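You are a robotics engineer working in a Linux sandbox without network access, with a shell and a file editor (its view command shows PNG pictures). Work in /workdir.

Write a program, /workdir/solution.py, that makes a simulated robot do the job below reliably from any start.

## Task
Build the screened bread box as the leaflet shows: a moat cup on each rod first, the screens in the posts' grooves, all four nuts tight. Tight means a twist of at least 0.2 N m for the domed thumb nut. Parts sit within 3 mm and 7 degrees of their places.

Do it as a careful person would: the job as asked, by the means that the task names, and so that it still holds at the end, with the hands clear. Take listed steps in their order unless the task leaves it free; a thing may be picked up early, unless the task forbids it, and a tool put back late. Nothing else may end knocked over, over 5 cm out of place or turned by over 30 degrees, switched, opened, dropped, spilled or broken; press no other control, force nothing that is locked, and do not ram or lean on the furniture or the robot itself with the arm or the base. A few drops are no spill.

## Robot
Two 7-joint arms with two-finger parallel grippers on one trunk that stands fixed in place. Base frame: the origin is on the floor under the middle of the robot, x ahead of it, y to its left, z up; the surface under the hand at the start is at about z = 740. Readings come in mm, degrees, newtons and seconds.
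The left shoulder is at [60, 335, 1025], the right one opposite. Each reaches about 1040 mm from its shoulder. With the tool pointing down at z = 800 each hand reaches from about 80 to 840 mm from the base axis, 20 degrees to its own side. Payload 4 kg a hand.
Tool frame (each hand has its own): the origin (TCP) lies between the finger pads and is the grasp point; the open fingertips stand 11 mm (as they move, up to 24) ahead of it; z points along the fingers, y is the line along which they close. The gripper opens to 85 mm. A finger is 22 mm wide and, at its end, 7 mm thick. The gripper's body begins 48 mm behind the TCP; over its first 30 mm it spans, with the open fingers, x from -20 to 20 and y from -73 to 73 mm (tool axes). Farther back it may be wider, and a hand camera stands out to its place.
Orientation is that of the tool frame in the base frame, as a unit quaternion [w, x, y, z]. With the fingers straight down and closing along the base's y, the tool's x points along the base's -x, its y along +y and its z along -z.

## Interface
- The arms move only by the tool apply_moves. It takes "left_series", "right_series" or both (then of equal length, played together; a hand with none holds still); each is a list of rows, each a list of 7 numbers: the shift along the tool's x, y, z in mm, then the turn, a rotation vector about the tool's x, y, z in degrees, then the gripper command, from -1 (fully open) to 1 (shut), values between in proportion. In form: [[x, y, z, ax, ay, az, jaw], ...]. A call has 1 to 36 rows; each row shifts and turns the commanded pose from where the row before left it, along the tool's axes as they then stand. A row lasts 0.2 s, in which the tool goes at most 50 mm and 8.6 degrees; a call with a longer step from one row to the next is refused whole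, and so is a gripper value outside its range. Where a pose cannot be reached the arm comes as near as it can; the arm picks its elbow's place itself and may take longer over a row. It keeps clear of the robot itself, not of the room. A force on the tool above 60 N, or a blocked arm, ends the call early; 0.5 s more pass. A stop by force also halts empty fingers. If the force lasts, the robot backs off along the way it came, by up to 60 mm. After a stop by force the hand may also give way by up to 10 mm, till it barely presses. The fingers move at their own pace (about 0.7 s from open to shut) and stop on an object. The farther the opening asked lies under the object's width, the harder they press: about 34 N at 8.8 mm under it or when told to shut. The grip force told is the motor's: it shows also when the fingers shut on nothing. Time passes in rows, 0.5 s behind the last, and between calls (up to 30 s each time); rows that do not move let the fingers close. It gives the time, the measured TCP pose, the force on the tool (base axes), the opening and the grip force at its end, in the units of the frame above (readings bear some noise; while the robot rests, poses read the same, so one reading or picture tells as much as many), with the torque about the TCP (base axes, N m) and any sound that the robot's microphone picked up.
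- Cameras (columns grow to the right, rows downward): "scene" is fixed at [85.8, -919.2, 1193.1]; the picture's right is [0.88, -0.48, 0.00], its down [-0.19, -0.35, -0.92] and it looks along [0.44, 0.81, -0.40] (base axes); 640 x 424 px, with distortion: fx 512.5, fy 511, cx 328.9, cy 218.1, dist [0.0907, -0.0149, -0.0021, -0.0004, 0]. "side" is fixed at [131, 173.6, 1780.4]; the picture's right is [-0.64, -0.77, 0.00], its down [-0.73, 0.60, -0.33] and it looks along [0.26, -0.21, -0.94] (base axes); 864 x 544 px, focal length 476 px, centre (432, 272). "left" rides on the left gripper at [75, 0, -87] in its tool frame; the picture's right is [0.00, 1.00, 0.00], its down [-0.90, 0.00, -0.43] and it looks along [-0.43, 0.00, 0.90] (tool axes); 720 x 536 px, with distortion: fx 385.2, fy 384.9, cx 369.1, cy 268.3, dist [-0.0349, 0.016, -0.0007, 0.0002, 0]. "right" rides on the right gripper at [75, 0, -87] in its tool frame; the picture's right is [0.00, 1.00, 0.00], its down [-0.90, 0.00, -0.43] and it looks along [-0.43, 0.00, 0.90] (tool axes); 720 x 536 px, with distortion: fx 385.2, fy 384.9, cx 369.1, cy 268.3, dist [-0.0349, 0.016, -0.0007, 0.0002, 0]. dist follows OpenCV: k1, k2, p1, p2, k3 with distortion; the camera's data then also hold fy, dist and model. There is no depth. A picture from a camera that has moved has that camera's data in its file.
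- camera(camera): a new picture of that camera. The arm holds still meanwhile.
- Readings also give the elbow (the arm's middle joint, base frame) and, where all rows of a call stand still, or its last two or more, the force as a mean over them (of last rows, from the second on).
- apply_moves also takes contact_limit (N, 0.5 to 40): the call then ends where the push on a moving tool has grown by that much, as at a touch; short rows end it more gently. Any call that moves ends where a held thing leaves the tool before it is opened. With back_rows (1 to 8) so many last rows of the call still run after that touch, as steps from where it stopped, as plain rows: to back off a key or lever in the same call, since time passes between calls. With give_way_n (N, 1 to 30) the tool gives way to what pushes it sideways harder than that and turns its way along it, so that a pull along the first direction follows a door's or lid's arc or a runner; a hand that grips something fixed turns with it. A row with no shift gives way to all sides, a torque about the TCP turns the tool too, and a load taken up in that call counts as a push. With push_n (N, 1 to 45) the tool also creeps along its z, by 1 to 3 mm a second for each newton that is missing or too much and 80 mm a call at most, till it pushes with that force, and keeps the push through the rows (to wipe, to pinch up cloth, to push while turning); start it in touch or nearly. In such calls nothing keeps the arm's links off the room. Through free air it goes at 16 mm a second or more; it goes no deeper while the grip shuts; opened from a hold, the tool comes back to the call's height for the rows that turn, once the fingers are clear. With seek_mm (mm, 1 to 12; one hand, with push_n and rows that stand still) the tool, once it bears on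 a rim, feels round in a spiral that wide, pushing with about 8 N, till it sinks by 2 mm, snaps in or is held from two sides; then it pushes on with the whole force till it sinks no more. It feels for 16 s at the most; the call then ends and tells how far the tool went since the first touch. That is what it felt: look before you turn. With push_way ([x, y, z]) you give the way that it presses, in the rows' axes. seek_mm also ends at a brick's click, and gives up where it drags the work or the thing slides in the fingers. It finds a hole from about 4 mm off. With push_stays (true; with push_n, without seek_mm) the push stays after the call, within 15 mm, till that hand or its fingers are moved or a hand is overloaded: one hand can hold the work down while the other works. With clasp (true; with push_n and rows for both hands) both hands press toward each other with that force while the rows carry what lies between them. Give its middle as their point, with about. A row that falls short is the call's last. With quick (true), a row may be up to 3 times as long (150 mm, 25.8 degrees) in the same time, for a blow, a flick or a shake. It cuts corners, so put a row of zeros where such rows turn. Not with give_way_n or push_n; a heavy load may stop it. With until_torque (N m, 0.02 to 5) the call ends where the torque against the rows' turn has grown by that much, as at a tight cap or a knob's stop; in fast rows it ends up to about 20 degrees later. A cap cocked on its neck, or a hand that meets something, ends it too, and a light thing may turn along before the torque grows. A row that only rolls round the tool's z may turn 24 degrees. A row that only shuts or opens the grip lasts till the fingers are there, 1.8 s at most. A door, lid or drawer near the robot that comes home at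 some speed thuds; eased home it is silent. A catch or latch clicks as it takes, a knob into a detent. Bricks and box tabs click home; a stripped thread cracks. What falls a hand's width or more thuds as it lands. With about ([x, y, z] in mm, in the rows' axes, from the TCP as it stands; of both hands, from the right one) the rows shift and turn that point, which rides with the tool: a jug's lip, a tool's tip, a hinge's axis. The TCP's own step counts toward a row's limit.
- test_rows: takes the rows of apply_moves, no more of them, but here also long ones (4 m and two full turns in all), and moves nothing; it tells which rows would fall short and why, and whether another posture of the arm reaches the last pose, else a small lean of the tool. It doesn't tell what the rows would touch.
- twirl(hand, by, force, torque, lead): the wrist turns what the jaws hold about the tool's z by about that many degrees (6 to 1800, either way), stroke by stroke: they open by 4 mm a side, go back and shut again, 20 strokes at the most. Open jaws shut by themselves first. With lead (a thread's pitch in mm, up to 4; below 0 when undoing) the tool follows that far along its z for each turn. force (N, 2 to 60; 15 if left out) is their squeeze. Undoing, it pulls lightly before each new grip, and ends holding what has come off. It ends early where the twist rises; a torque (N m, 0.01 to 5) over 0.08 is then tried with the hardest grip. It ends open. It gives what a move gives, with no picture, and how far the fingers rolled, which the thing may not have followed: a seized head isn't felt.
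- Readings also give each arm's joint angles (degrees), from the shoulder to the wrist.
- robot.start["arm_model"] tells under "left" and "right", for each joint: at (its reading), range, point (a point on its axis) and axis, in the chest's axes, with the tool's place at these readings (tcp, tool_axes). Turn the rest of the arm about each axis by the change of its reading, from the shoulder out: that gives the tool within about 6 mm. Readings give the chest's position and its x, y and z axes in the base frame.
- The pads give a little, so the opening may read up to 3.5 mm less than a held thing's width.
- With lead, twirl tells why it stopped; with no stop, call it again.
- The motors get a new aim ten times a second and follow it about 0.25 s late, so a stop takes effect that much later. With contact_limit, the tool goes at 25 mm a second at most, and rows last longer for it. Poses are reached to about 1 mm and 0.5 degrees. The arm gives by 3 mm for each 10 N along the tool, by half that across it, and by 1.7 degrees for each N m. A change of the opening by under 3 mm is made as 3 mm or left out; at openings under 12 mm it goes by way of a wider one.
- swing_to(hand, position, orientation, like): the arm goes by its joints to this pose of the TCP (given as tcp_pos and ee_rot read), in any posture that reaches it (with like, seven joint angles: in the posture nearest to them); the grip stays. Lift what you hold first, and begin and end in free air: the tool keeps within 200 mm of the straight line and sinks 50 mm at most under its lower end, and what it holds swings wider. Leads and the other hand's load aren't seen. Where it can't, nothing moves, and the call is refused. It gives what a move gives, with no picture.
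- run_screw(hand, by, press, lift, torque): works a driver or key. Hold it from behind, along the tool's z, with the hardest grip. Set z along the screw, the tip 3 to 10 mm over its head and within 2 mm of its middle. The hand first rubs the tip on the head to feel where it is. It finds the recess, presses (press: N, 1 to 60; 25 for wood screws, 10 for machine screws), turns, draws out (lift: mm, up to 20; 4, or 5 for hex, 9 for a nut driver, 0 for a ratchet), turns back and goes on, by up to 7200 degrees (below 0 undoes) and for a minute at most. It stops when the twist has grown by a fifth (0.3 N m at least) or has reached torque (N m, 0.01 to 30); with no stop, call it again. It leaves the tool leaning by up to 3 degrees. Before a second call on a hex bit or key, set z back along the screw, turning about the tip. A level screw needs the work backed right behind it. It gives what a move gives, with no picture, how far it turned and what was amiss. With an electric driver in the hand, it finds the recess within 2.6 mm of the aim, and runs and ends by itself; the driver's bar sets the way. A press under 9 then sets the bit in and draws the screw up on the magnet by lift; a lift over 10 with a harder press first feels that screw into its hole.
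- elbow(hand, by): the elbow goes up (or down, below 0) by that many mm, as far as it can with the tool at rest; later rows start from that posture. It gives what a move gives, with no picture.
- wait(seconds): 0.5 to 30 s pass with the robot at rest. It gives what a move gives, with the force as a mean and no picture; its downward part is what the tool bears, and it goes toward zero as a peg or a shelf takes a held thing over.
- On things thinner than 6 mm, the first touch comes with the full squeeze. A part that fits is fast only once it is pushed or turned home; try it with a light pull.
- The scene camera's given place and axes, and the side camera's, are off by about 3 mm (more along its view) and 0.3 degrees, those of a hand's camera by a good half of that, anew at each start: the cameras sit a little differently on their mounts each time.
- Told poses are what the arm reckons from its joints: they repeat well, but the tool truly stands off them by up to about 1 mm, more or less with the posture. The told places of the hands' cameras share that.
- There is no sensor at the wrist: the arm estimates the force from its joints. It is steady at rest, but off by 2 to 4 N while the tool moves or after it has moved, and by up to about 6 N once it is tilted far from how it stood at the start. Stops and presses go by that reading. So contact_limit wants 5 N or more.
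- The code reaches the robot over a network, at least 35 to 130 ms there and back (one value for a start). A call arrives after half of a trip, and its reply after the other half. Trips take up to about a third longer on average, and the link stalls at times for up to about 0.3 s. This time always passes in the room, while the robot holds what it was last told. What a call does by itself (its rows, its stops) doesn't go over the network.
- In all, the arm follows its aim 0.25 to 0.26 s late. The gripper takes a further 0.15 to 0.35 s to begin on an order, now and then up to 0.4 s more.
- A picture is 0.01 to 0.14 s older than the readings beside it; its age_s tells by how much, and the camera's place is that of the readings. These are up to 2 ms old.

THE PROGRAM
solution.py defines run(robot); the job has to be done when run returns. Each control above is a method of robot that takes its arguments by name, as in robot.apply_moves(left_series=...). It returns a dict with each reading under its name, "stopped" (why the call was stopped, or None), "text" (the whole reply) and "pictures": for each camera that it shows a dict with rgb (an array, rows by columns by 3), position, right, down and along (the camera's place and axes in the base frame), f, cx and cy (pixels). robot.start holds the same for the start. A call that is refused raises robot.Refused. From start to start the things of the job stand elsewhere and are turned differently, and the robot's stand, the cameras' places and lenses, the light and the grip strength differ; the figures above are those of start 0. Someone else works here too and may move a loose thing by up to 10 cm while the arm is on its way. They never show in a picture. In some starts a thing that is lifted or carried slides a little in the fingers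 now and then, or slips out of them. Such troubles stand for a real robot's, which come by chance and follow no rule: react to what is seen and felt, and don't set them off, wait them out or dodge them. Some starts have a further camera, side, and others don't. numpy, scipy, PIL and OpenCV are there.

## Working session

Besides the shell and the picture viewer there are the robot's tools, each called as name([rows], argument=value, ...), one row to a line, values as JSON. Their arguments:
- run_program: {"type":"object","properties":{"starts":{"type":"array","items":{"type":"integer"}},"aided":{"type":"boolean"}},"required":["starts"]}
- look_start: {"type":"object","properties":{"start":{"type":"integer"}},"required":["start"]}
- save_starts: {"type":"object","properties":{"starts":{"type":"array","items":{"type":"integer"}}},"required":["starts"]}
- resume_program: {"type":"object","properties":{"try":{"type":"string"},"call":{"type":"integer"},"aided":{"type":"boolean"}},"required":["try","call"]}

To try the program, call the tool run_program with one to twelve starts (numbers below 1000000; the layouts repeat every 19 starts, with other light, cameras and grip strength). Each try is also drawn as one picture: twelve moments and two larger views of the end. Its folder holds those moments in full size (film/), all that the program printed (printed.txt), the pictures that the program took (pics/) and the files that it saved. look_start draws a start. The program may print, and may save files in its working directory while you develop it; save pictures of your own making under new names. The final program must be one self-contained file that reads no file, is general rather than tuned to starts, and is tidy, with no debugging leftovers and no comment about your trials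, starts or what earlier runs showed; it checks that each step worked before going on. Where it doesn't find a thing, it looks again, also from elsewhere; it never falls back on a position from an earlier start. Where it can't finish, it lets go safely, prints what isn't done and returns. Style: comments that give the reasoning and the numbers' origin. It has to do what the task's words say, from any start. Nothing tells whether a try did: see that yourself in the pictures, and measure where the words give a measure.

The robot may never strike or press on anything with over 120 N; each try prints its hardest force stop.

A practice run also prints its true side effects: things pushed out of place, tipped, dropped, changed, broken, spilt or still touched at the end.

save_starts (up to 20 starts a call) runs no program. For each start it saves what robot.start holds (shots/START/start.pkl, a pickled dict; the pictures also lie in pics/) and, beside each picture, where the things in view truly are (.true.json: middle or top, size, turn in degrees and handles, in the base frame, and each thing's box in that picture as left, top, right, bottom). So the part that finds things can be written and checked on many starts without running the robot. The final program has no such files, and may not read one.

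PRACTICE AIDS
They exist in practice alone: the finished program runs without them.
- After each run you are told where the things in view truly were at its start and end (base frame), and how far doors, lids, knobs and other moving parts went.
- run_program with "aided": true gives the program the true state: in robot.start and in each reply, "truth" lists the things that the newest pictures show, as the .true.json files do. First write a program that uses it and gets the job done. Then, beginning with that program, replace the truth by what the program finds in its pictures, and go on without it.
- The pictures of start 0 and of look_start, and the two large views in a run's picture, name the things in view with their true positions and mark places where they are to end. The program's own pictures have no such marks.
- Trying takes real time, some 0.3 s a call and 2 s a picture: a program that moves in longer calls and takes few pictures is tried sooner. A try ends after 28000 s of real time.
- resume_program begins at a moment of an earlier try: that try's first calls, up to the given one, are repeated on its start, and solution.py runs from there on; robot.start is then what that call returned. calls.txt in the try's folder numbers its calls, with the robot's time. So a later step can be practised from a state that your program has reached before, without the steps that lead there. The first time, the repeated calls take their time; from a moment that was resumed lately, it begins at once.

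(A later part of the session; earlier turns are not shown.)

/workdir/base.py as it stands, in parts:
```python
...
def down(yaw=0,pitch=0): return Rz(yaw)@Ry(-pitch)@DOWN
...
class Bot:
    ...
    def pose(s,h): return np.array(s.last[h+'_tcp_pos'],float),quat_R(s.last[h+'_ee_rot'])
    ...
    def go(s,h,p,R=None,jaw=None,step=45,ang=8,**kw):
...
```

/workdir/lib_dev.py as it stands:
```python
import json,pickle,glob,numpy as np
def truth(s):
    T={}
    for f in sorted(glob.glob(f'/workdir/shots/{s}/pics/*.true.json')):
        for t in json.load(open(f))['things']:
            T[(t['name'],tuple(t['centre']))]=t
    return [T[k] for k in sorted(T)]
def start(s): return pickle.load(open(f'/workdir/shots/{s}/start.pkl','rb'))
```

```bash
cd /workdir; cat > mont.py <<'E'
import sys,cv2,numpy as np
# usage: mont.py out cols scale files...
out,cols,sc=sys.argv[1],int(sys.argv[2]),float(sys.argv[3])
ims=[]
for f in sys.argv[4:]:
    i=cv2.imread(f)
    i=cv2.resize(i,None,fx=sc,fy=sc,interpolation=cv2.INTER_CUBIC if sc>1 else cv2.INTER_AREA)
    cv2.putText(i,f.split('/')[-1],(5,18),0,0.6,(0,255,255),2); ims.append(i)
H=max(i.shape[0] for i in ims);W=max(i.shape[1] for i in ims)
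rows=-(-len(ims)//cols)
M=np.zeros((rows*H,cols*W,3),np.uint8)
for k,i in enumerate(ims): M[k//cols*H:k//cols*H+i.shape[0],k%cols*W:k%cols*W+i.shape[1]]=i
cv2.imwrite(out,M)
E
ls runs/003_start0/pics/*.png; head -12 runs/003_start0/printed.txt; F=($(ls runs/003_start0/pics/*.png | grep -v 000_)); python3 mont.py v1.png 3 0.92 ${F[@]:0:9};  python3 mont.py v2.png 3 0.92 ${F[@]:9:6}
```

```text
runs/003_start0/pics/000_left.png
runs/003_start0/pics/000_right.png
runs/003_start0/pics/000_scene.png
runs/003_start0/pics/000_side.png
runs/003_start0/pics/003_right.png
runs/003_start0/pics/006_right.png
runs/003_start0/pics/009_right.png
runs/003_start0/pics/012_right.png
runs/003_start0/pics/014_right.png
runs/003_start0/pics/016_right.png
runs/003_start0/pics/020_right.png
runs/003_start0/pics/022_right.png
runs/003_start0/pics/024_right.png
runs/003_start0/pics/029_left.png
runs/003_start0/pics/032_left.png
runs/003_start0/pics/035_left.png
runs/003_start0/pics/038_left.png
runs/003_start0/pics/040_left.png
runs/003_start0/pics/044_left.png
runs/003_start0/pics/046_left.png
runs/003_start0/pics/048_left.png
left [ 450  300 1050] err [-1.1 -0.4  0.3] [-0.11 -0.11  0.  ] F [0.9, -1.4, 1.1] w 85.1 J [-28.6, 16.2, -43.0, 91.5, 11.2, 76.7, 164.1] t 1.5
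right [ 384.8 -477.   799.4] err [-0.3 -0.3  0.7] [0.   0.07 0.  ] F [-0.5, -0.4, -1.1] w 85.1 J [-52.6, 63.1, -63.2, 98.1, 50.6, 84.1, 151.4] t 4.1
right [ 356.8 -477.   809.4] err [ 0.4  0.6 -0.1] [-0.13 -0.21  0.22] F [0.8, -0.5, -0.6] w 85.1 J [-78.6, 49.8, -72.7, 133.7, 76.5, 45.1, 133.0] t 5.7
right [ 400 -400 1000] err [-0.3 -1.4 -0.1] [ 0.    0.23 -0.34] F [-0.6, 0.0, -2.5] w 85.1 J [-68.6, 38.9, -93.2, 104.6, 39.3, 80.8, 146.5] t 7.4
right [ 383.9 -276.   874.4] err [ 0.6 -0.4  0.9] [ 0.11 -0.04 -0.02] F [-0.2, 0.0, 0.2] w 85.1 J [-31.5, 55.2, -69.3, 99.2, 35.9, 83.3, 130.9] t 9.5
right [ 368.7 -276.   884.3] err [ 0.   1.3 -1.3] [-0.11 -0.11  0.11] F [-1.8, 0.6, 0.5] w 85.1 J [-42.4, 39.2, -78.2, 122.9, 46.9, 58.1, 118.2] t 11.7
right [ 529.9 -295.   909.4] err [-0.   0.4  0.9] [0.14 0.07 0.09] F [-0.8, 0.4, -1.2] w 85.1 J [-20.9, 62.2, -64.2, 63.0, 39.5, 103.4, 146.1] t 13.5
right [ 468.3 -295.   908.6] err [-0.4 -0.3 -0.9] [-0.23 -0.34 -0.23] F [-0.8, -2.2, -0.3] w 85.1 J [-39.3, 44.8, -74.0, 104.4, 47.1, 68.5, 129.7] t 15.0
right [ 400 -300 1050] err [ 1.2 -1.   1.1] [0.23 0.23 0.23] F [0.3, -1.9, -0.9] w 85.1 J [-55.6, 31.3, -92.9, 98.3, 31.1, 84.5, 139.0] t 16.4
right [ 454.7 -130.   959.3] err [-0.1 -0.8 -0.1] [0.   0.11 0.11] F [-1.5, 0.6, 0.5] w 85.1 J [-14.0, 41.2, -70.7, 92.9, 40.0, 75.2, 116.9] t 18.7
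right [ 436.7 -130.   961.9] err [ 0.4  0.1 -0.1] [-0.15 -0.18 -0.39] F [-0.8, -1.0, -1.7] w 85.1 J [-12.8, 23.1, -67.9, 117.4, 56.7, 51.2, 92.7] t 20.2
right [ 538.2  -40.  1069.4] err [-13.4 -11.3 -13.4] [-0.02 -6.11 -0.11] F [-0.4, 0.9, -0.1] w 85.1 J [15.9, 54.3, -47.1, 30.1, 24.6, 117.5, 137.2] t 22.8
```

View /workdir/v1.png

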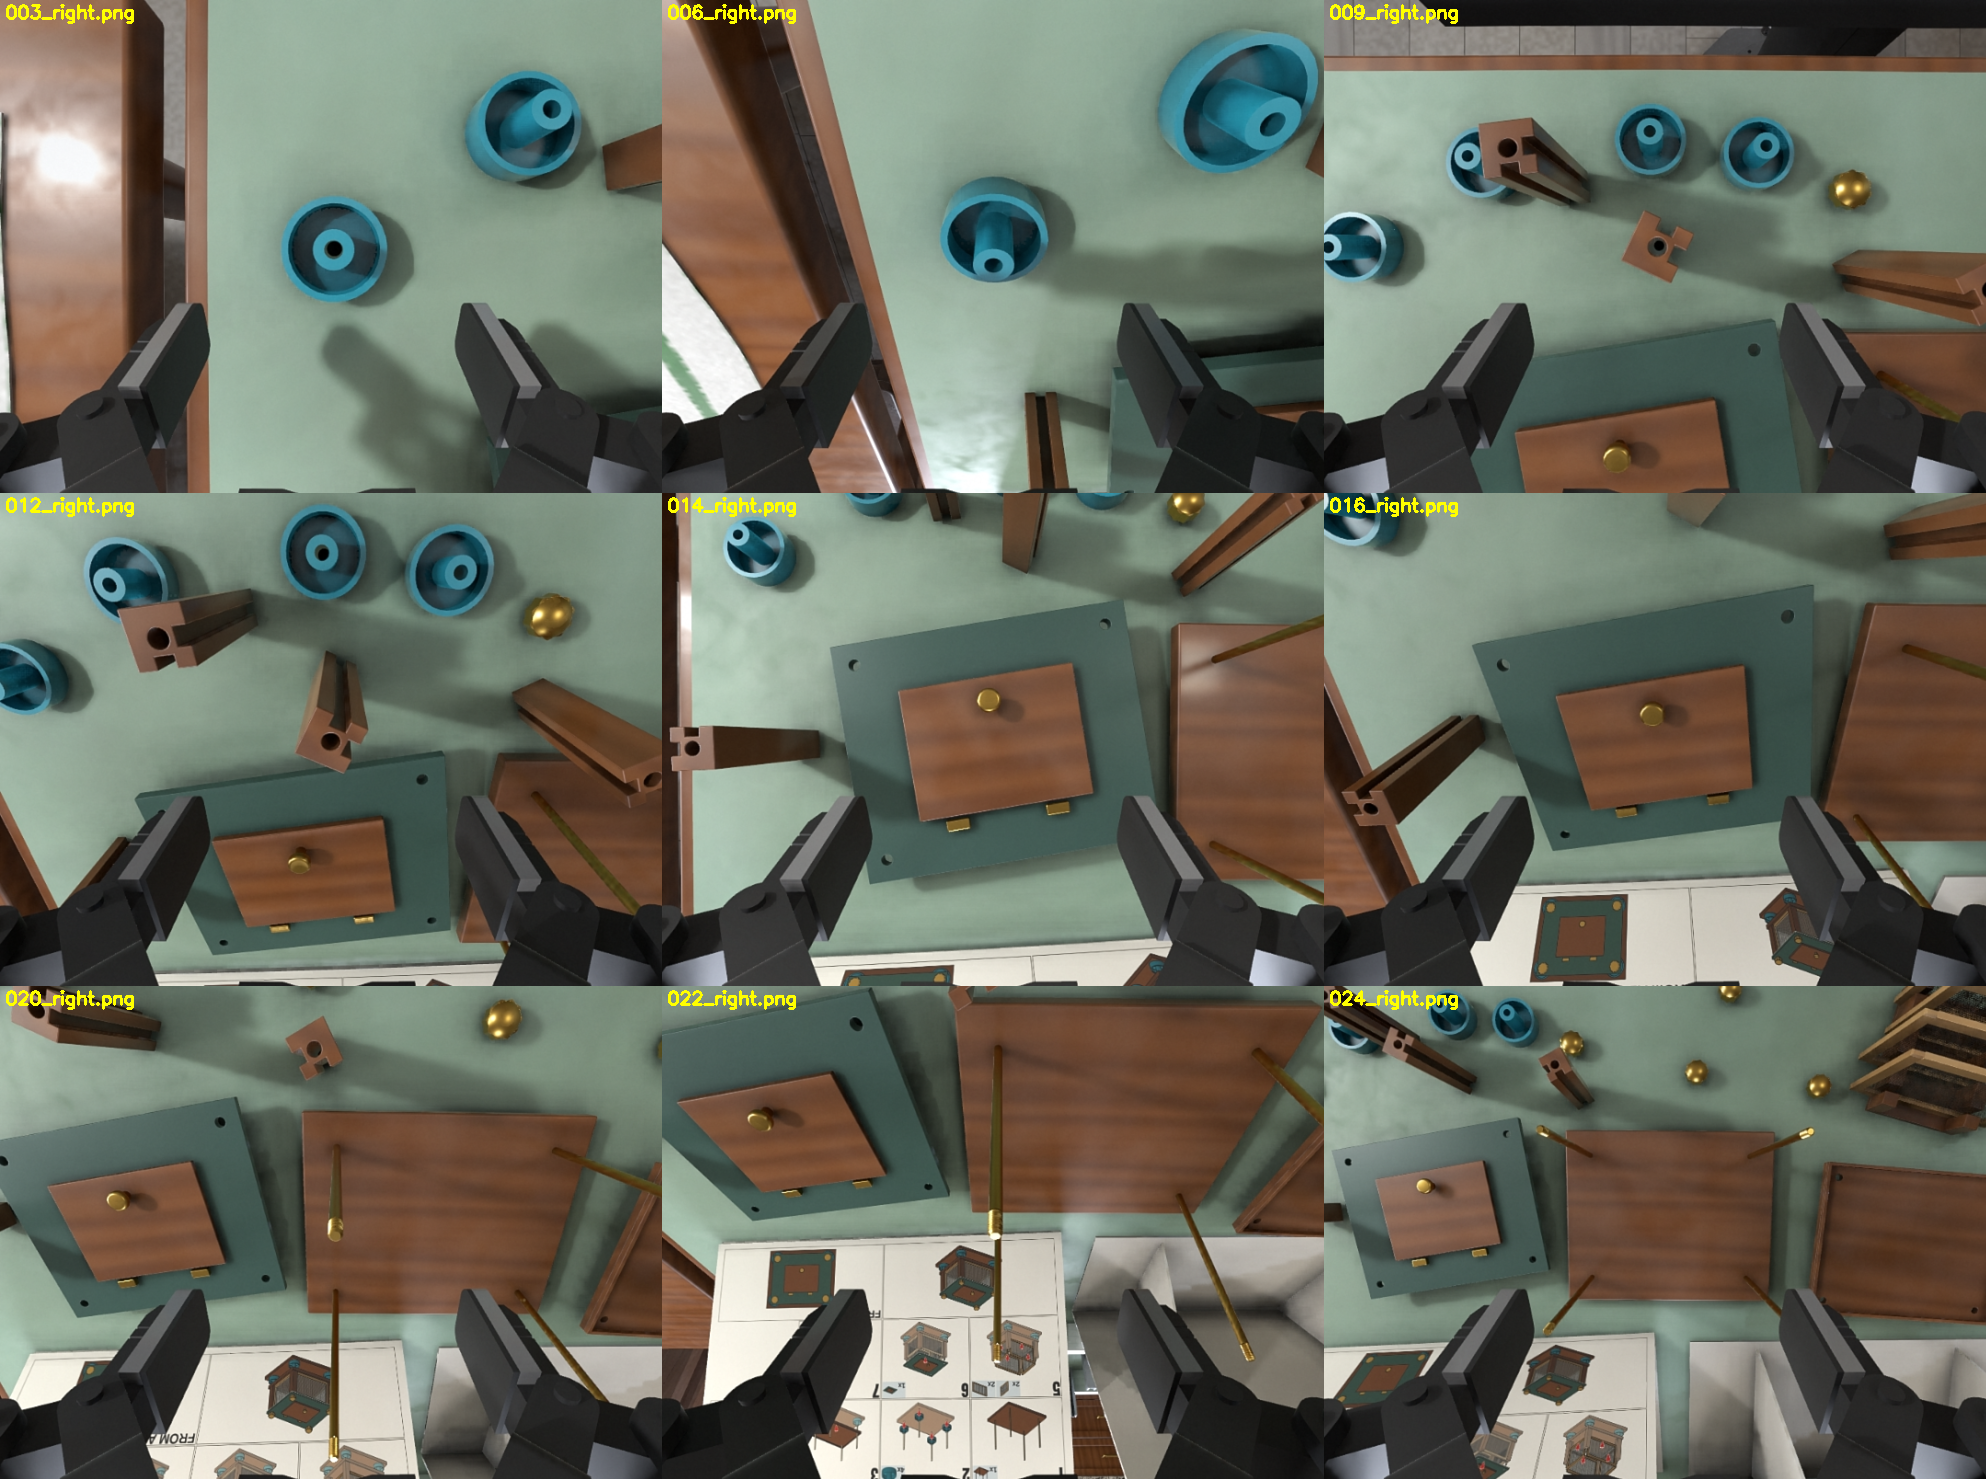

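View /workdir/v2.png

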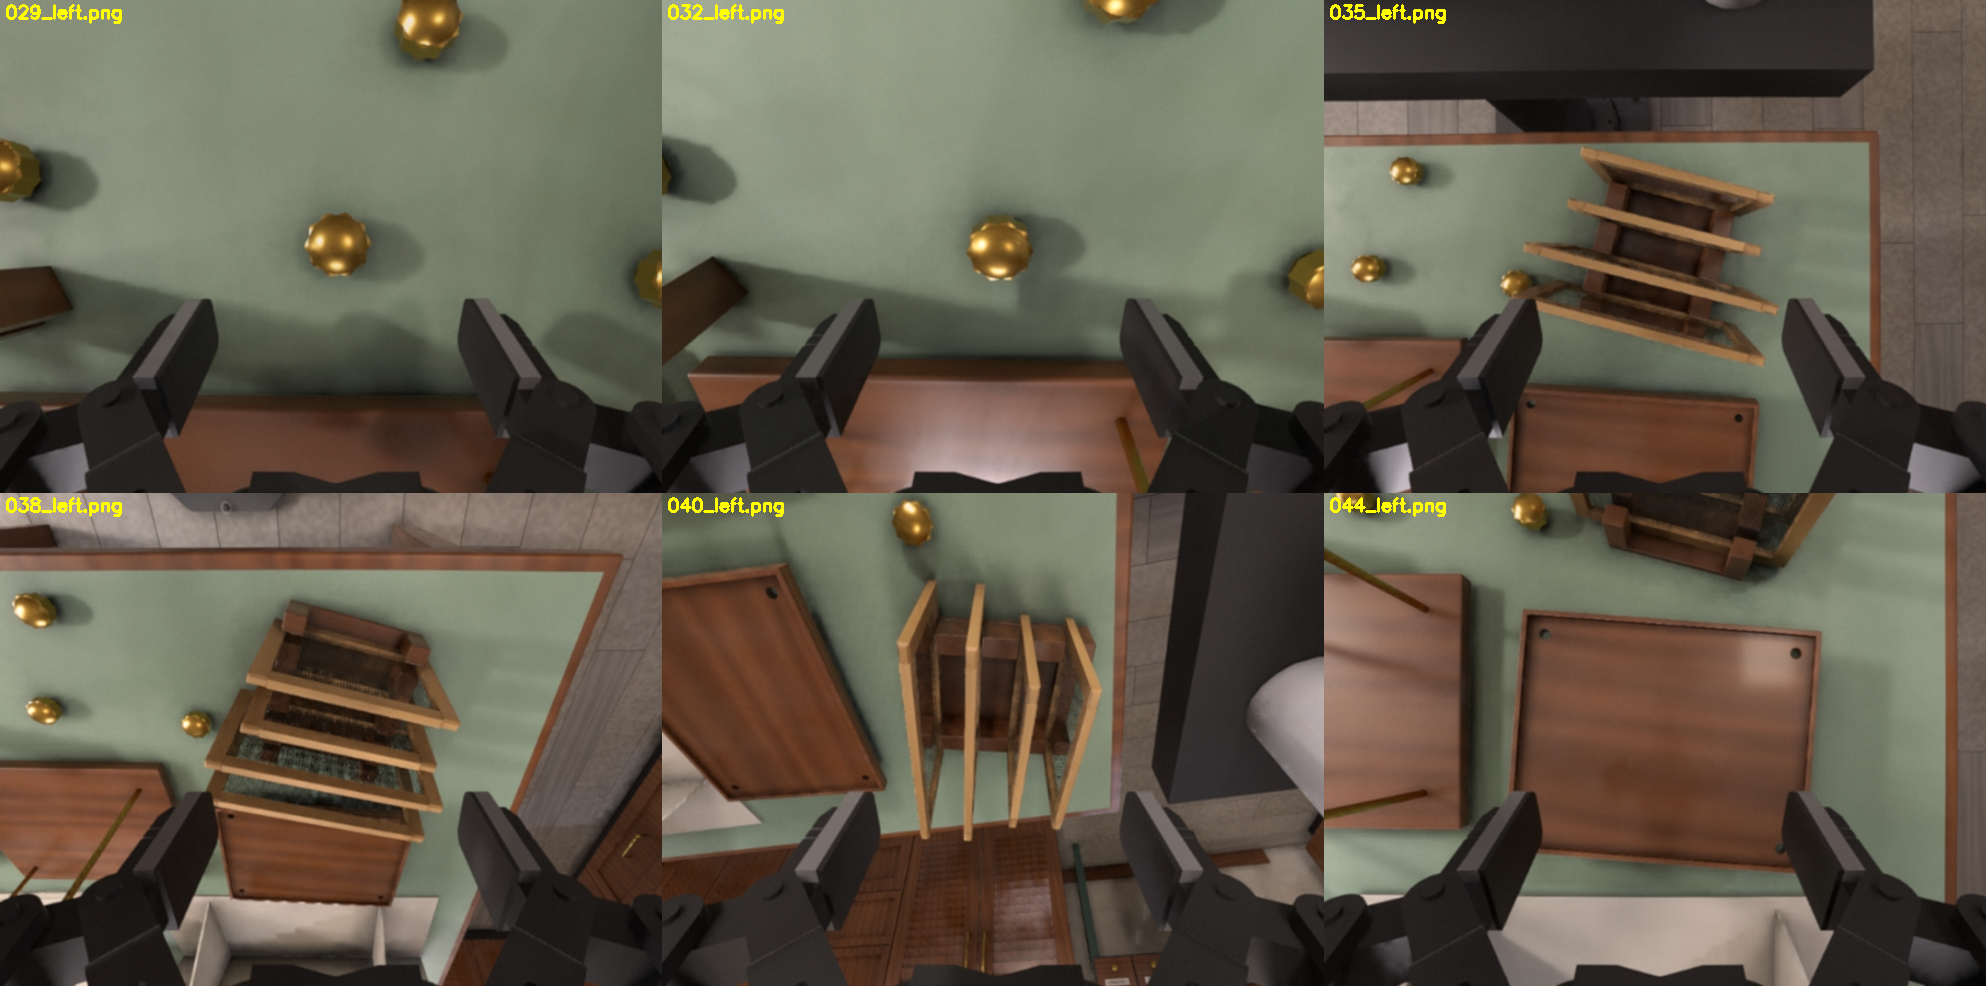

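```bash
cd /workdir; cat >> lib_dev.py <<'E'
import cv2
def load(path):
    path=path.replace('.png','')
    p=json.load(open(path+'.json'))
    for k in('position','right','down','along','dist'):
        if k in p: p[k]=np.array(p[k],float)
    p['rgb']=cv2.imread(path+'.png')[:,:,::-1].copy()
    return p
def proj(p,X):
    X=np.asarray(X,float); d=X-p['position']
    z=d@p['along']; x=d@p['right']/z; y=d@p['down']/z
    k1,k2,p1,p2,k3=p.get('dist',[0]*5)
    r2=x*x+y*y; k=1+r2*(k1+r2*(k2+r2*k3))
    xd=x*k+2*p1*x*y+p2*(r2+2*x*x); yd=y*k+p1*(r2+2*y*y)+2*p2*x*y
    return np.stack([p['f']*xd+p['cx'],p.get('fy',p['f'])*yd+p['cy']],-1)
def ortho(p,c,half,res,yaw=0,grid=None,U=None,V=None):
    hx,hy=(half,half) if np.isscalar(half) else half
    a=np.radians(yaw)
    if U is None: U=np.array([np.cos(a),np.sin(a),0]); V=np.array([np.sin(a),-np.cos(a),0])
    u=np.arange(-hx,hx+1e-6,1/res); v=np.arange(-hy,hy+1e-6,1/res)
    X=np.array(c,float)+u[None,:,None]*np.array(U)+v[:,None,None]*np.array(V)
    uv=proj(p,X).astype(np.float32)
    im=cv2.remap(p['rgb'][:,:,::-1],uv[...,0],uv[...,1],cv2.INTER_CUBIC)
    if grid:
        ov=im.copy()
        for g in np.arange(-(hx//grid)*grid,hx+1e-6,grid): cv2.line(ov,(int(round((g+hx)*res)),0),(int(round((g+hx)*res)),9999),(0,255,255) if g else (0,0,255),1)
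        for g in np.arange(-(hy//grid)*grid,hy+1e-6,grid): cv2.line(ov,(0,int(round((g+hy)*res))),(9999,int(round((g+hy)*res))),(0,255,255) if g else (0,0,255),1)
        im=cv2.addWeighted(im,.7,ov,.3,0)
    return im
E
python3 -c "
from lib_dev import *
R='runs/003_start0/pics/'
a=ortho(load(R+'003_right'),[355,-477,772],30,10,0,5)
b=ortho(load(R+'009_right'),[354,-276,845],15,20,65,5)
c=ortho(load(R+'029_left'),[348,-10,753],15,20,0,5)
d=ortho(load(R+'006_right'),[355,-477,770],30,10,0,5,U=[0,1,0],V=[0,0,-1])
e=ortho(load(R+'022_right'),[440,-130,910],15,20,0,5,U=[0,1,0],V=[0,0,-1])
f=ortho(load(R+'020_right'),[440,-130,921],15,20,0,5)
cv2.imwrite('v1.png',np.vstack([np.hstack([a,b,c]),np.hstack([d,e,f])]))
a=ortho(load(R+'014_right'),[501,-295,770],(115,95),4,-81,10)
b=ortho(load(R+'044_left'),[541,231,770],(115,95),4,-94,10)
c=ortho(load(R+'016_right'),[501,-295,770],(115,95),4,-81,10)
d=ortho(load(R+'012_right'),[501,-295,770],(115,95),4,-81,10)
cv2.imwrite('v2.png',np.vstack([np.hstack([a,b]),np.hstack([c,d])]))
"
```

```text
(no output)
```

View /workdir/v1.png

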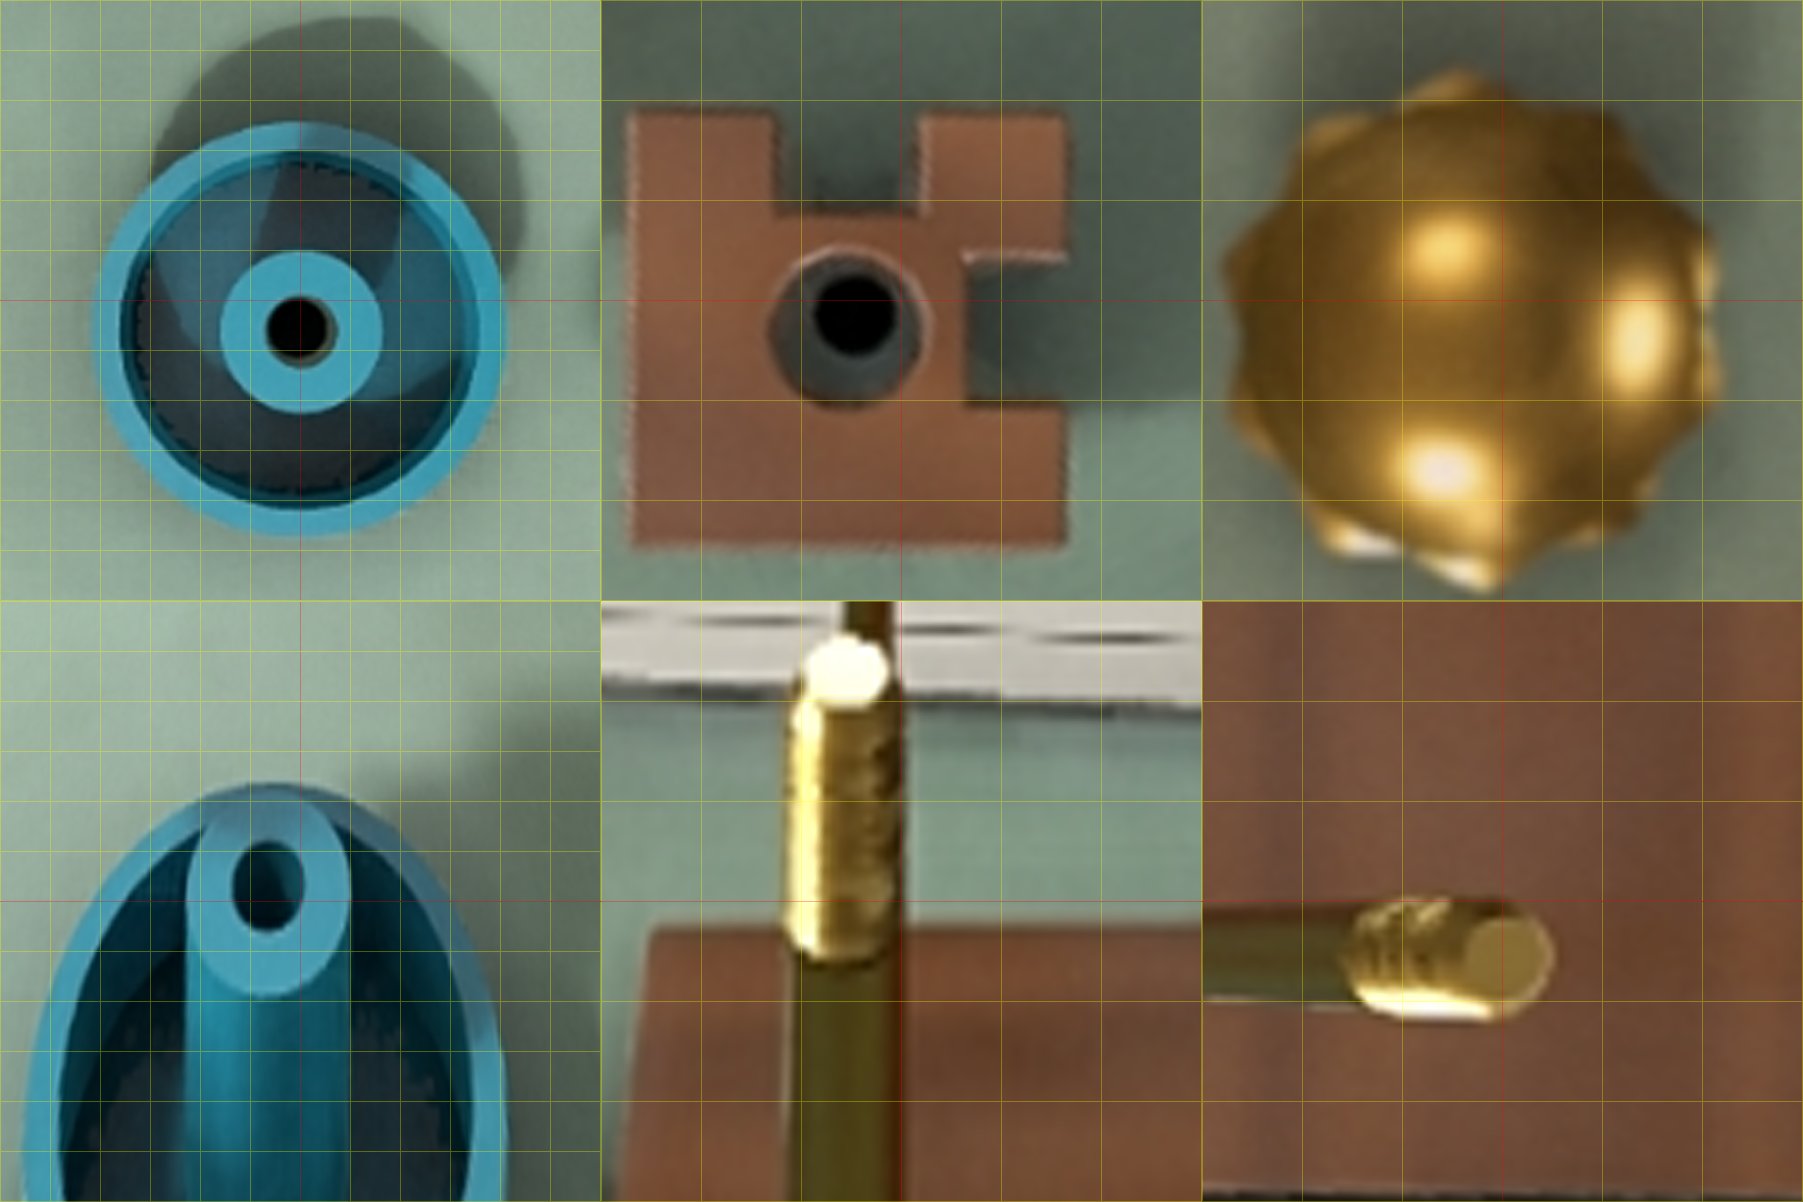

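View /workdir/v2.png

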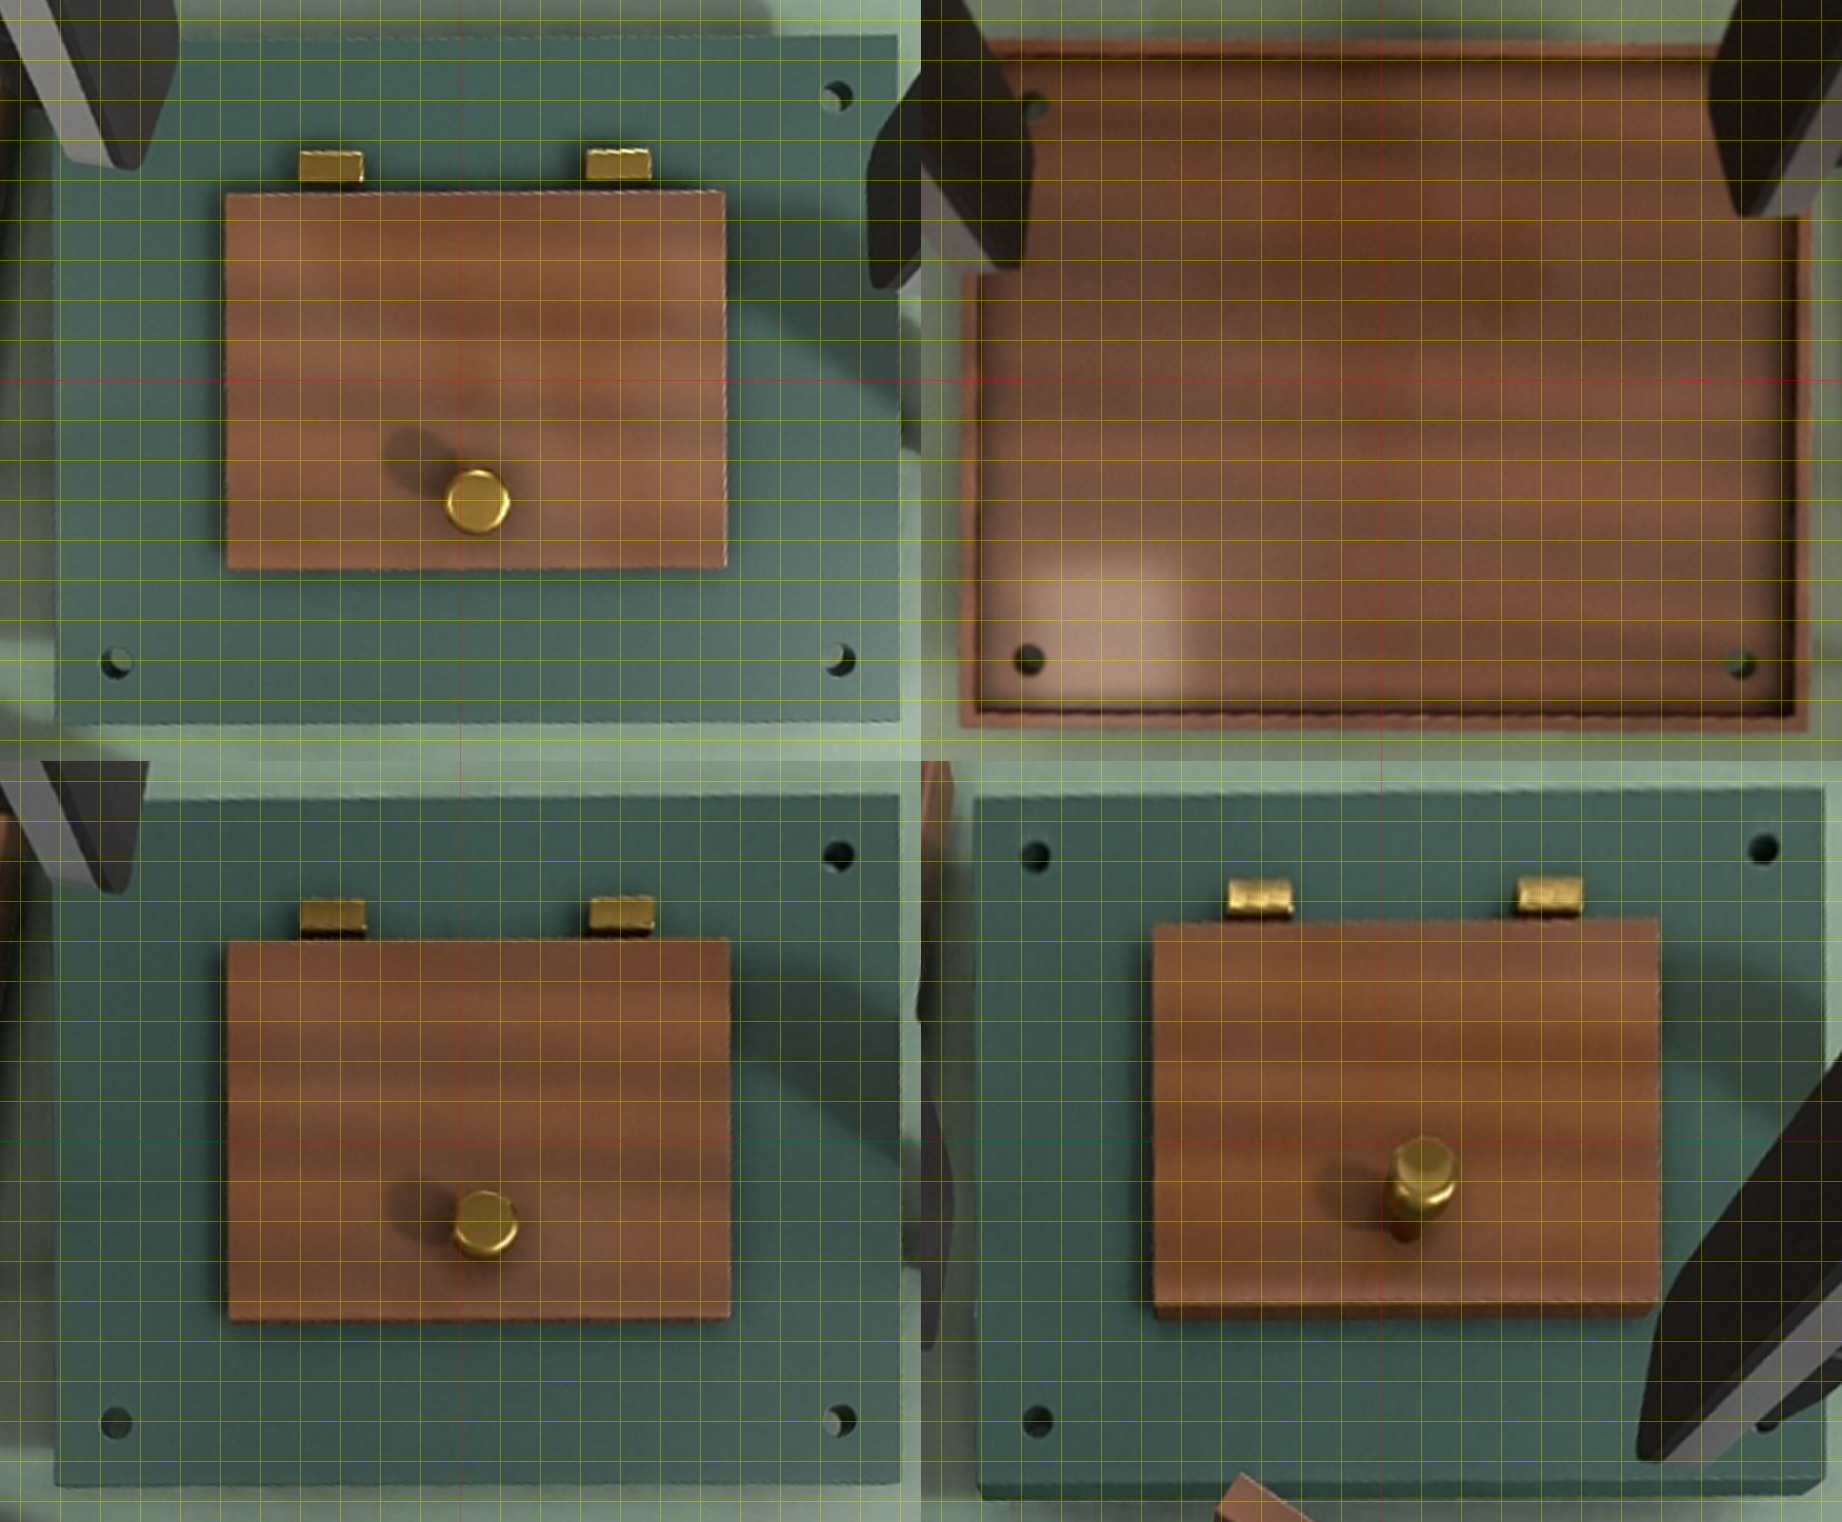

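```bash
cd /workdir; cat base.py > solution.py; cat >> solution.py <<'E'
def T(r,name):
    for t in r.get('truth',[]):
        if name in t['name']: print('   ',t['name'],t['centre'],t['yaw'],t['tilt'],t['foot_top_z'],t['size'])
def run(robot):
    b=Bot(robot)
    # small moves
    b.go('right',[470,-290,950],down(9))
    for d in ([0,0,0],[0,0,0],[.3,0,0],[.3,0,0],[.3,0,0],[0,.5,0],[0,.5,0],[0,-1,0],[0,0,.5],[0,0,-1]):
        r=b.last=robot.apply_moves(right_series=[d+[0,0,0,-1]])
        print(d,r['right_tcp_pos'],r['right_ee_rot'],r['clock'])
    for i in range(3): b.go('right',[470,-290,950],down(9))
    b.go('left',[400,0,950],down(90,45))
    robot.camera(camera='left')
    b.go('left',[450,0,1000],down(90,70))
    b.go('left',[450,200,1000],down(0,0))
    b.go('right',[471.4,-299.7,850],down(9),jaw=-0.2)
    b.go('right',[471.4,-299.7,797],down(9),contact_limit=8)
    robot.camera(camera='right')
    for i in range(1): b.go('right',[471.4,-299.7,797],down(9),jaw=1)
    r=b.last=robot.wait(seconds=1); print(r['text'])
    b.go('right',[471.4,-299.7,850],down(9),step=10)
    r=robot.camera(camera='right'); T(r,'roof')
    r=robot.camera(camera='scene'); T(r,'roof')
    r=b.last=robot.wait(seconds=2); print(r['right_force'],r['right_ft_torque'])
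    r=robot.camera(camera='scene'); T(r,'roof')
    # rim
    a=np.radians(-94); c=np.array([541,231,0])
    p=c+ np.array([np.sin(a),-np.cos(a),0])*(83.5)
    print(p)
    b.go('left',[p[0],p[1],900],down(86),jaw=0.5)
    b.go('left',[p[0],p[1],810],down(86))
    robot.camera(camera='left')
    b.go('left',[p[0],p[1],780],down(86),contact_limit=6,step=5)
    q=b.pose('left')[0]
    b.go('left',q+[0,0,2],down(86))
    b.last=robot.apply_moves(left_series=[[0,0,0,0,0,0,1]]);b.jaw['left']=1
    print(b.last['left_width'],b.last['left_grasp_force'],b.last['left_force'])
    b.go('left',q+[0,0,40],down(86),step=5)
    r=robot.camera(camera='left'); T(r,'floor')
    r=b.last=robot.wait(seconds=2); print(r['left_force'],r['left_ft_torque'],r['left_width'])
    r=robot.camera(camera='scene'); T(r,'floor')
E
```

```text
(no output)
```

run_program(starts=[0], aided=true)

```text
start 0: the program ran to its end; ended at 42 s after 38 calls; force stops 0; side effects: fs hatch is still touched; picture: runs/004_start0/film.png
truly, at the start (base frame, mm): bread box plinth middle [510.0, -40.0, 831.0], turned -90.0 degrees; rimmed floor board middle [541.0, 231.0, 768.0], turned -94.0 degrees; green roof board middle [501.0, -295.0, 769.0], turned -81.0 degrees; moat cup middle [293.0, -211.0, 756.0], turned -91.0 degrees; grooved post middle [371.0, -141.0, 792.0], turned -62.0 degrees; moat cup middle [285.0, -281.0, 756.0], turned -95.0 degrees; grooved post middle [354.0, -276.0, 792.0], turned 65.0 degrees; moat cup middle [300.0, -391.0, 756.0], turned -90.0 degrees; grooved post middle [315.0, -335.0, 792.0], turned 7.0 degrees; moat cup middle [355.0, -477.0, 756.0], turned 70.0 degrees; grooved post middle [504.0, -446.0, 792.0], turned -178.0 degrees;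 long fly screen middle [383.0, 245.0, 798.0], turned -105.0 degrees; long fly screen middle [350.0, 254.0, 798.0], turned -105.0 degrees; short fly screen middle [317.0, 263.0, 798.0], turned -105.0 degrees; short fly screen middle [284.0, 271.0, 798.0], turned -105.0 degrees; domed thumb nut middle [348.0, -10.0, 750.0], turned -51.0 degrees
truly, at the end (base frame, mm): bread box plinth middle [510.0, -40.0, 831.0], turned -90.0 degrees; rimmed floor board middle [543.0, 232.0, 768.0], turned -94.0 degrees; green roof board middle [505.0, -293.0, 796.0], turned -80.0 degrees; moat cup middle [293.0, -211.0, 756.0], turned -91.0 degrees; grooved post middle [371.0, -141.0, 792.0], turned -62.0 degrees; moat cup middle [285.0, -281.0, 756.0], turned -95.0 degrees; grooved post middle [354.0, -276.0, 792.0], turned 65.0 degrees; moat cup middle [300.0, -391.0, 756.0], turned -90.0 degrees; grooved post middle [315.0, -335.0, 792.0], turned 7.0 degrees; moat cup middle [355.0, -477.0, 756.0], turned 70.0 degrees; grooved post middle [504.0, -446.0, 792.0], turned -178.0 degrees; long fly screen middle [383.0, 245.0, 798.0], turned -105.0 degrees; long fly screen middle [350.0, 254.0, 798.0], turned -105.0 degrees; short fly screen middle [317.0, 263.0, 798.0], turned -105.0 degrees; short fly screen middle [284.0, 271.0, 798.0], turned -105.0 degrees; domed thumb nut middle [348.0, -10.0, 750.0], turned -51.0 degrees
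5.4
left_tcp_pos: [450.4, 199.8, 1000.6]
left_ee_rot: [0.004, 0.0, 1.0, 0.002]
left_force: [0.2, -0.3, 0.2]
left_mean force: [0.11, -0.37, 0.22]
left_ft_torque: [0.16, 0.06, 0.09]
left_width: 85.1
left_grasp_force: 0.1
left_joint angles: [-15.4, 23.1, -48.0, 94.6, 18.5, 70.2, 143.4]
left_elbow: [213.0, 379.9, 1413.9]
right_tcp_pos: [473.1, -299.4, 800.1]
right_ee_rot: [-0.001, -0.08, 0.997, 0.001]
right_force: [1.5, -1.6, 6.3]
right_mean force: [1.48, -1.68, 6.22]
right_ft_torque: [0.04, 0.2, -0.06]
right_width: 15.5
right_grasp_force: 33.3
right_joint angles: [-34.8, 55.2, -64.6, 109.9, 60.5, 58.3, 130.7]
right_elbow: [336.0, -532.1, 1270.0]
chest position: [0.0, 0.2, 1024.8]
chest axes: [[1.0, 0.0, 0.0001], [0.0, 1.0, -0.0001], [-0.0001, 0.0001, 1.0]]
right [ 471.4 -299.7  850. ] err [-1.6 -0.1 -2.3] [0.08 0.47 0.18] F [1.6, -0.8, -2.7] w 15.5 J [-37.3, 50.9, -69.4, 107.7, 54.0, 63.3, 135.1] t 26.9
    green roof board [505.0, -293.0, 797.0] -80.0 24 [756.0, 838.0] [211.0, 171.0, 14.0]
    green roof board [505.0, -293.0, 797.0] -80.0 24 [756.0, 838.0] [211.0, 171.0, 14.0]
[-0.1, -0.8, -2.4] [0.09, 0.12, -0.03]
    green roof board [505.0, -293.0, 797.0] -80.0 24 [756.0, 838.0] [211.0, 171.0, 14.0]
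[457.7034018  236.82466556   0.        ]
left [457.7 236.8 900. ] err [ 0.1  0.3 -0.3] [0.01 0.16 0.11] F [0.4, -1.4, 1.3] w 21.1 J [-3.8, 25.6, -23.1, 105.7, 12.5, 51.3, 68.8] t 32.5
left [457.7 236.8 810. ] err [-0.3 -0.1  0.3] [-0.07  0.25 -0.3 ] F [0.2, -0.8, 0.5] w 21.1 J [-0.5, 34.9, -19.1, 111.5, 18.0, 36.7, 64.3] t 33.5
STOP stopped in row 6 (left hand): the force on the tool changed by as much as was asked; the commanded pose now lies on the row's line, as far along as the tool got
left [457.7 236.8 780. ] err [ 0.8  0.6 14.2] [-0.01 -0.16 -0.46] F [0.1, -1.5, 2.0] w 21.1 J [0.4, 36.6, -17.9, 112.4, 19.3, 33.6, 63.2] t 35.3
left [458.5 237.4 796.2] err [-0.1 -0.6  0.1] [-0.09 -0.24  0.19] F [0.2, -2.0, 1.4] w 21.1 J [0.3, 36.4, -17.9, 112.3, 19.0, 34.0, 62.9] t 36.1
3.7 29.9 [0.3, -2.2, 1.1]
STOP stopped in row 8 (left hand): the held thing left the tool; the commanded pose is now the measured one
left [458.5 237.4 834.2] err [-0.5  0.2 -2.7] [0.25 0.23 0.11] F [-0.1, 0.0, 0.8] w 0.0 J [-1.3, 32.6, -20.2, 110.2, 16.9, 40.4, 64.9] t 39.2
    rimmed floor board [543.0, 232.0, 768.0] -94.0 0 [762.0, 775.0] [211.0, 171.0, 13.0]
[0.0, -0.2, 0.8] [0.07, 0.08, 0.03] 0.0
    rimmed floor board [543.0, 232.0, 768.0] -94.0 0 [762.0, 775.0] [211.0, 171.0, 13.0]
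```

```bash
cd /workdir; R=$(ls -d runs/* | tail -1); cut -c1-170 $R/printed.txt | head -32; F=($(ls $R/pics/*.png | grep -v 000_)); python3 mont.py v1.png 3 0.92 ${F[@]:0:9}
```

```text
right [ 470 -290  950] err [ 0.1 -0.2 -0.1] [ 0.22  0.13 -0.05] F [0.6, 0.3, -0.1] w 85.1 J [-40.2, 43.5, -78.7, 99.5, 43.9, 75.3, 141.0] t 1.2
[0, 0, 0] [469.8, -290.2, 950.0] [-0.001, -0.078, 0.997, 0.002] 2.0
[0, 0, 0] [469.8, -290.2, 950.1] [-0.001, -0.078, 0.997, 0.002] 2.7
[0.3, 0, 0] [469.8, -290.2, 950.0] [-0.001, -0.078, 0.997, 0.002] 3.5
[0.3, 0, 0] [469.8, -290.2, 950.1] [-0.001, -0.078, 0.997, 0.002] 4.3
[0.3, 0, 0] [469.3, -291.2, 949.8] [-0.001, -0.078, 0.997, 0.002] 5.0
[0, 0.5, 0] [468.4, -290.7, 950.0] [-0.001, -0.078, 0.997, 0.002] 5.8
[0, 0.5, 0] [469.0, -289.8, 950.1] [-0.001, -0.077, 0.997, 0.002] 6.6
[0, -1, 0] [469.3, -291.2, 950.1] [-0.001, -0.077, 0.997, 0.002] 7.3
[0, 0, 0.5] [469.3, -291.1, 950.1] [-0.001, -0.078, 0.997, 0.002] 8.1
[0, 0, -1] [469.3, -291.1, 950.1] [-0.001, -0.078, 0.997, 0.002] 8.9
right [ 470 -290  950] err [-0.9  0.5  0.5] [-0.09 -0.35 -0.05] F [-1.3, -0.3, -0.4] w 85.1 J [-40.3, 43.0, -78.7, 100.0, 44.1, 74.8, 140.5] t 9.6
right [ 470 -290  950] err [0.3 0.1 0.3] [-0.26  0.32 -0.05] F [0.7, -0.8, -1.0] w 85.1 J [-39.6, 43.3, -78.3, 99.1, 43.9, 75.8, 140.8] t 10.4
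right [ 470 -290  950] err [ 0.2 -0.4 -0.6] [0.22 0.13 0.06] F [-0.3, 0.4, 0.1] w 85.1 J [-40.2, 43.4, -78.6, 99.5, 44.0, 75.2, 140.9] t 11.2
left [400   0 950] err [-0.2 -0.5  0.5] [ 0.15 -0.07 -0.03] F [0.9, -0.2, -0.5] w 85.1 J [55.5, 55.7, -7.2, 52.1, 27.8, 112.3, 29.6] t 14.3
left [ 450    0 1000] err [-41.2  -0.8 -40.8] [-20.42   0.2    0.14] F [1.0, 2.1, -1.9] w 85.1 J [58.2, 59.3, 0.0, 45.4, 26.7, 117.5, 35.1] t 15.2
left [ 450  200 1000] err [ 0.5 -0.4  1. ] [ 0.11 -0.46 -0.23] F [0.8, -0.8, -1.0] w 85.1 J [-15.7, 23.1, -48.2, 94.6, 18.4, 70.1, 143.7] t 18.4
right [ 471.4 -299.7  850. ] err [0.3 0.9 0. ] [-0.1  -0.24 -0.05] F [-0.6, 0.5, 0.2] w 51.1 J [-37.3, 50.9, -70.1, 108.0, 54.8, 63.4, 134.0] t 19.7
right [ 471.4 -299.7  797. ] err [-0.2 -0.7  0. ] [-0.09 -0.35 -0.05] F [-0.4, 0.3, 0.6] w 51.1 J [-34.8, 55.0, -64.3, 110.8, 61.3, 57.4, 129.7] t 22.4
right [ 471.4 -299.7  797. ] err [1.8 0.4 3.2] [0.11 0.12 0.18] F [1.5, -1.7, 6.1] w 15.5 J [-34.7, 55.1, -64.6, 109.9, 60.5, 58.3, 130.7] t 23.8
clock: 25.4
left_tcp_pos: [450.4, 199.8, 1000.6]
left_ee_rot: [0.004, 0.0, 1.0, 0.002]
left_force: [0.2, -0.3, 0.2]
left_mean force: [0.11, -0.37, 0.22]
left_ft_torque: [0.16, 0.06, 0.09]
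left_width: 85.1
left_grasp_force: 0.1
left_joint angles: [-15.4, 23.1, -48.0, 94.6, 18.5, 70.2, 143.4]
left_elbow: [213.0, 379.9, 1413.9]
right_tcp_pos: [473.1, -299.4, 800.1]
right_ee_rot: [-0.001, -0.08, 0.997, 0.001]
```

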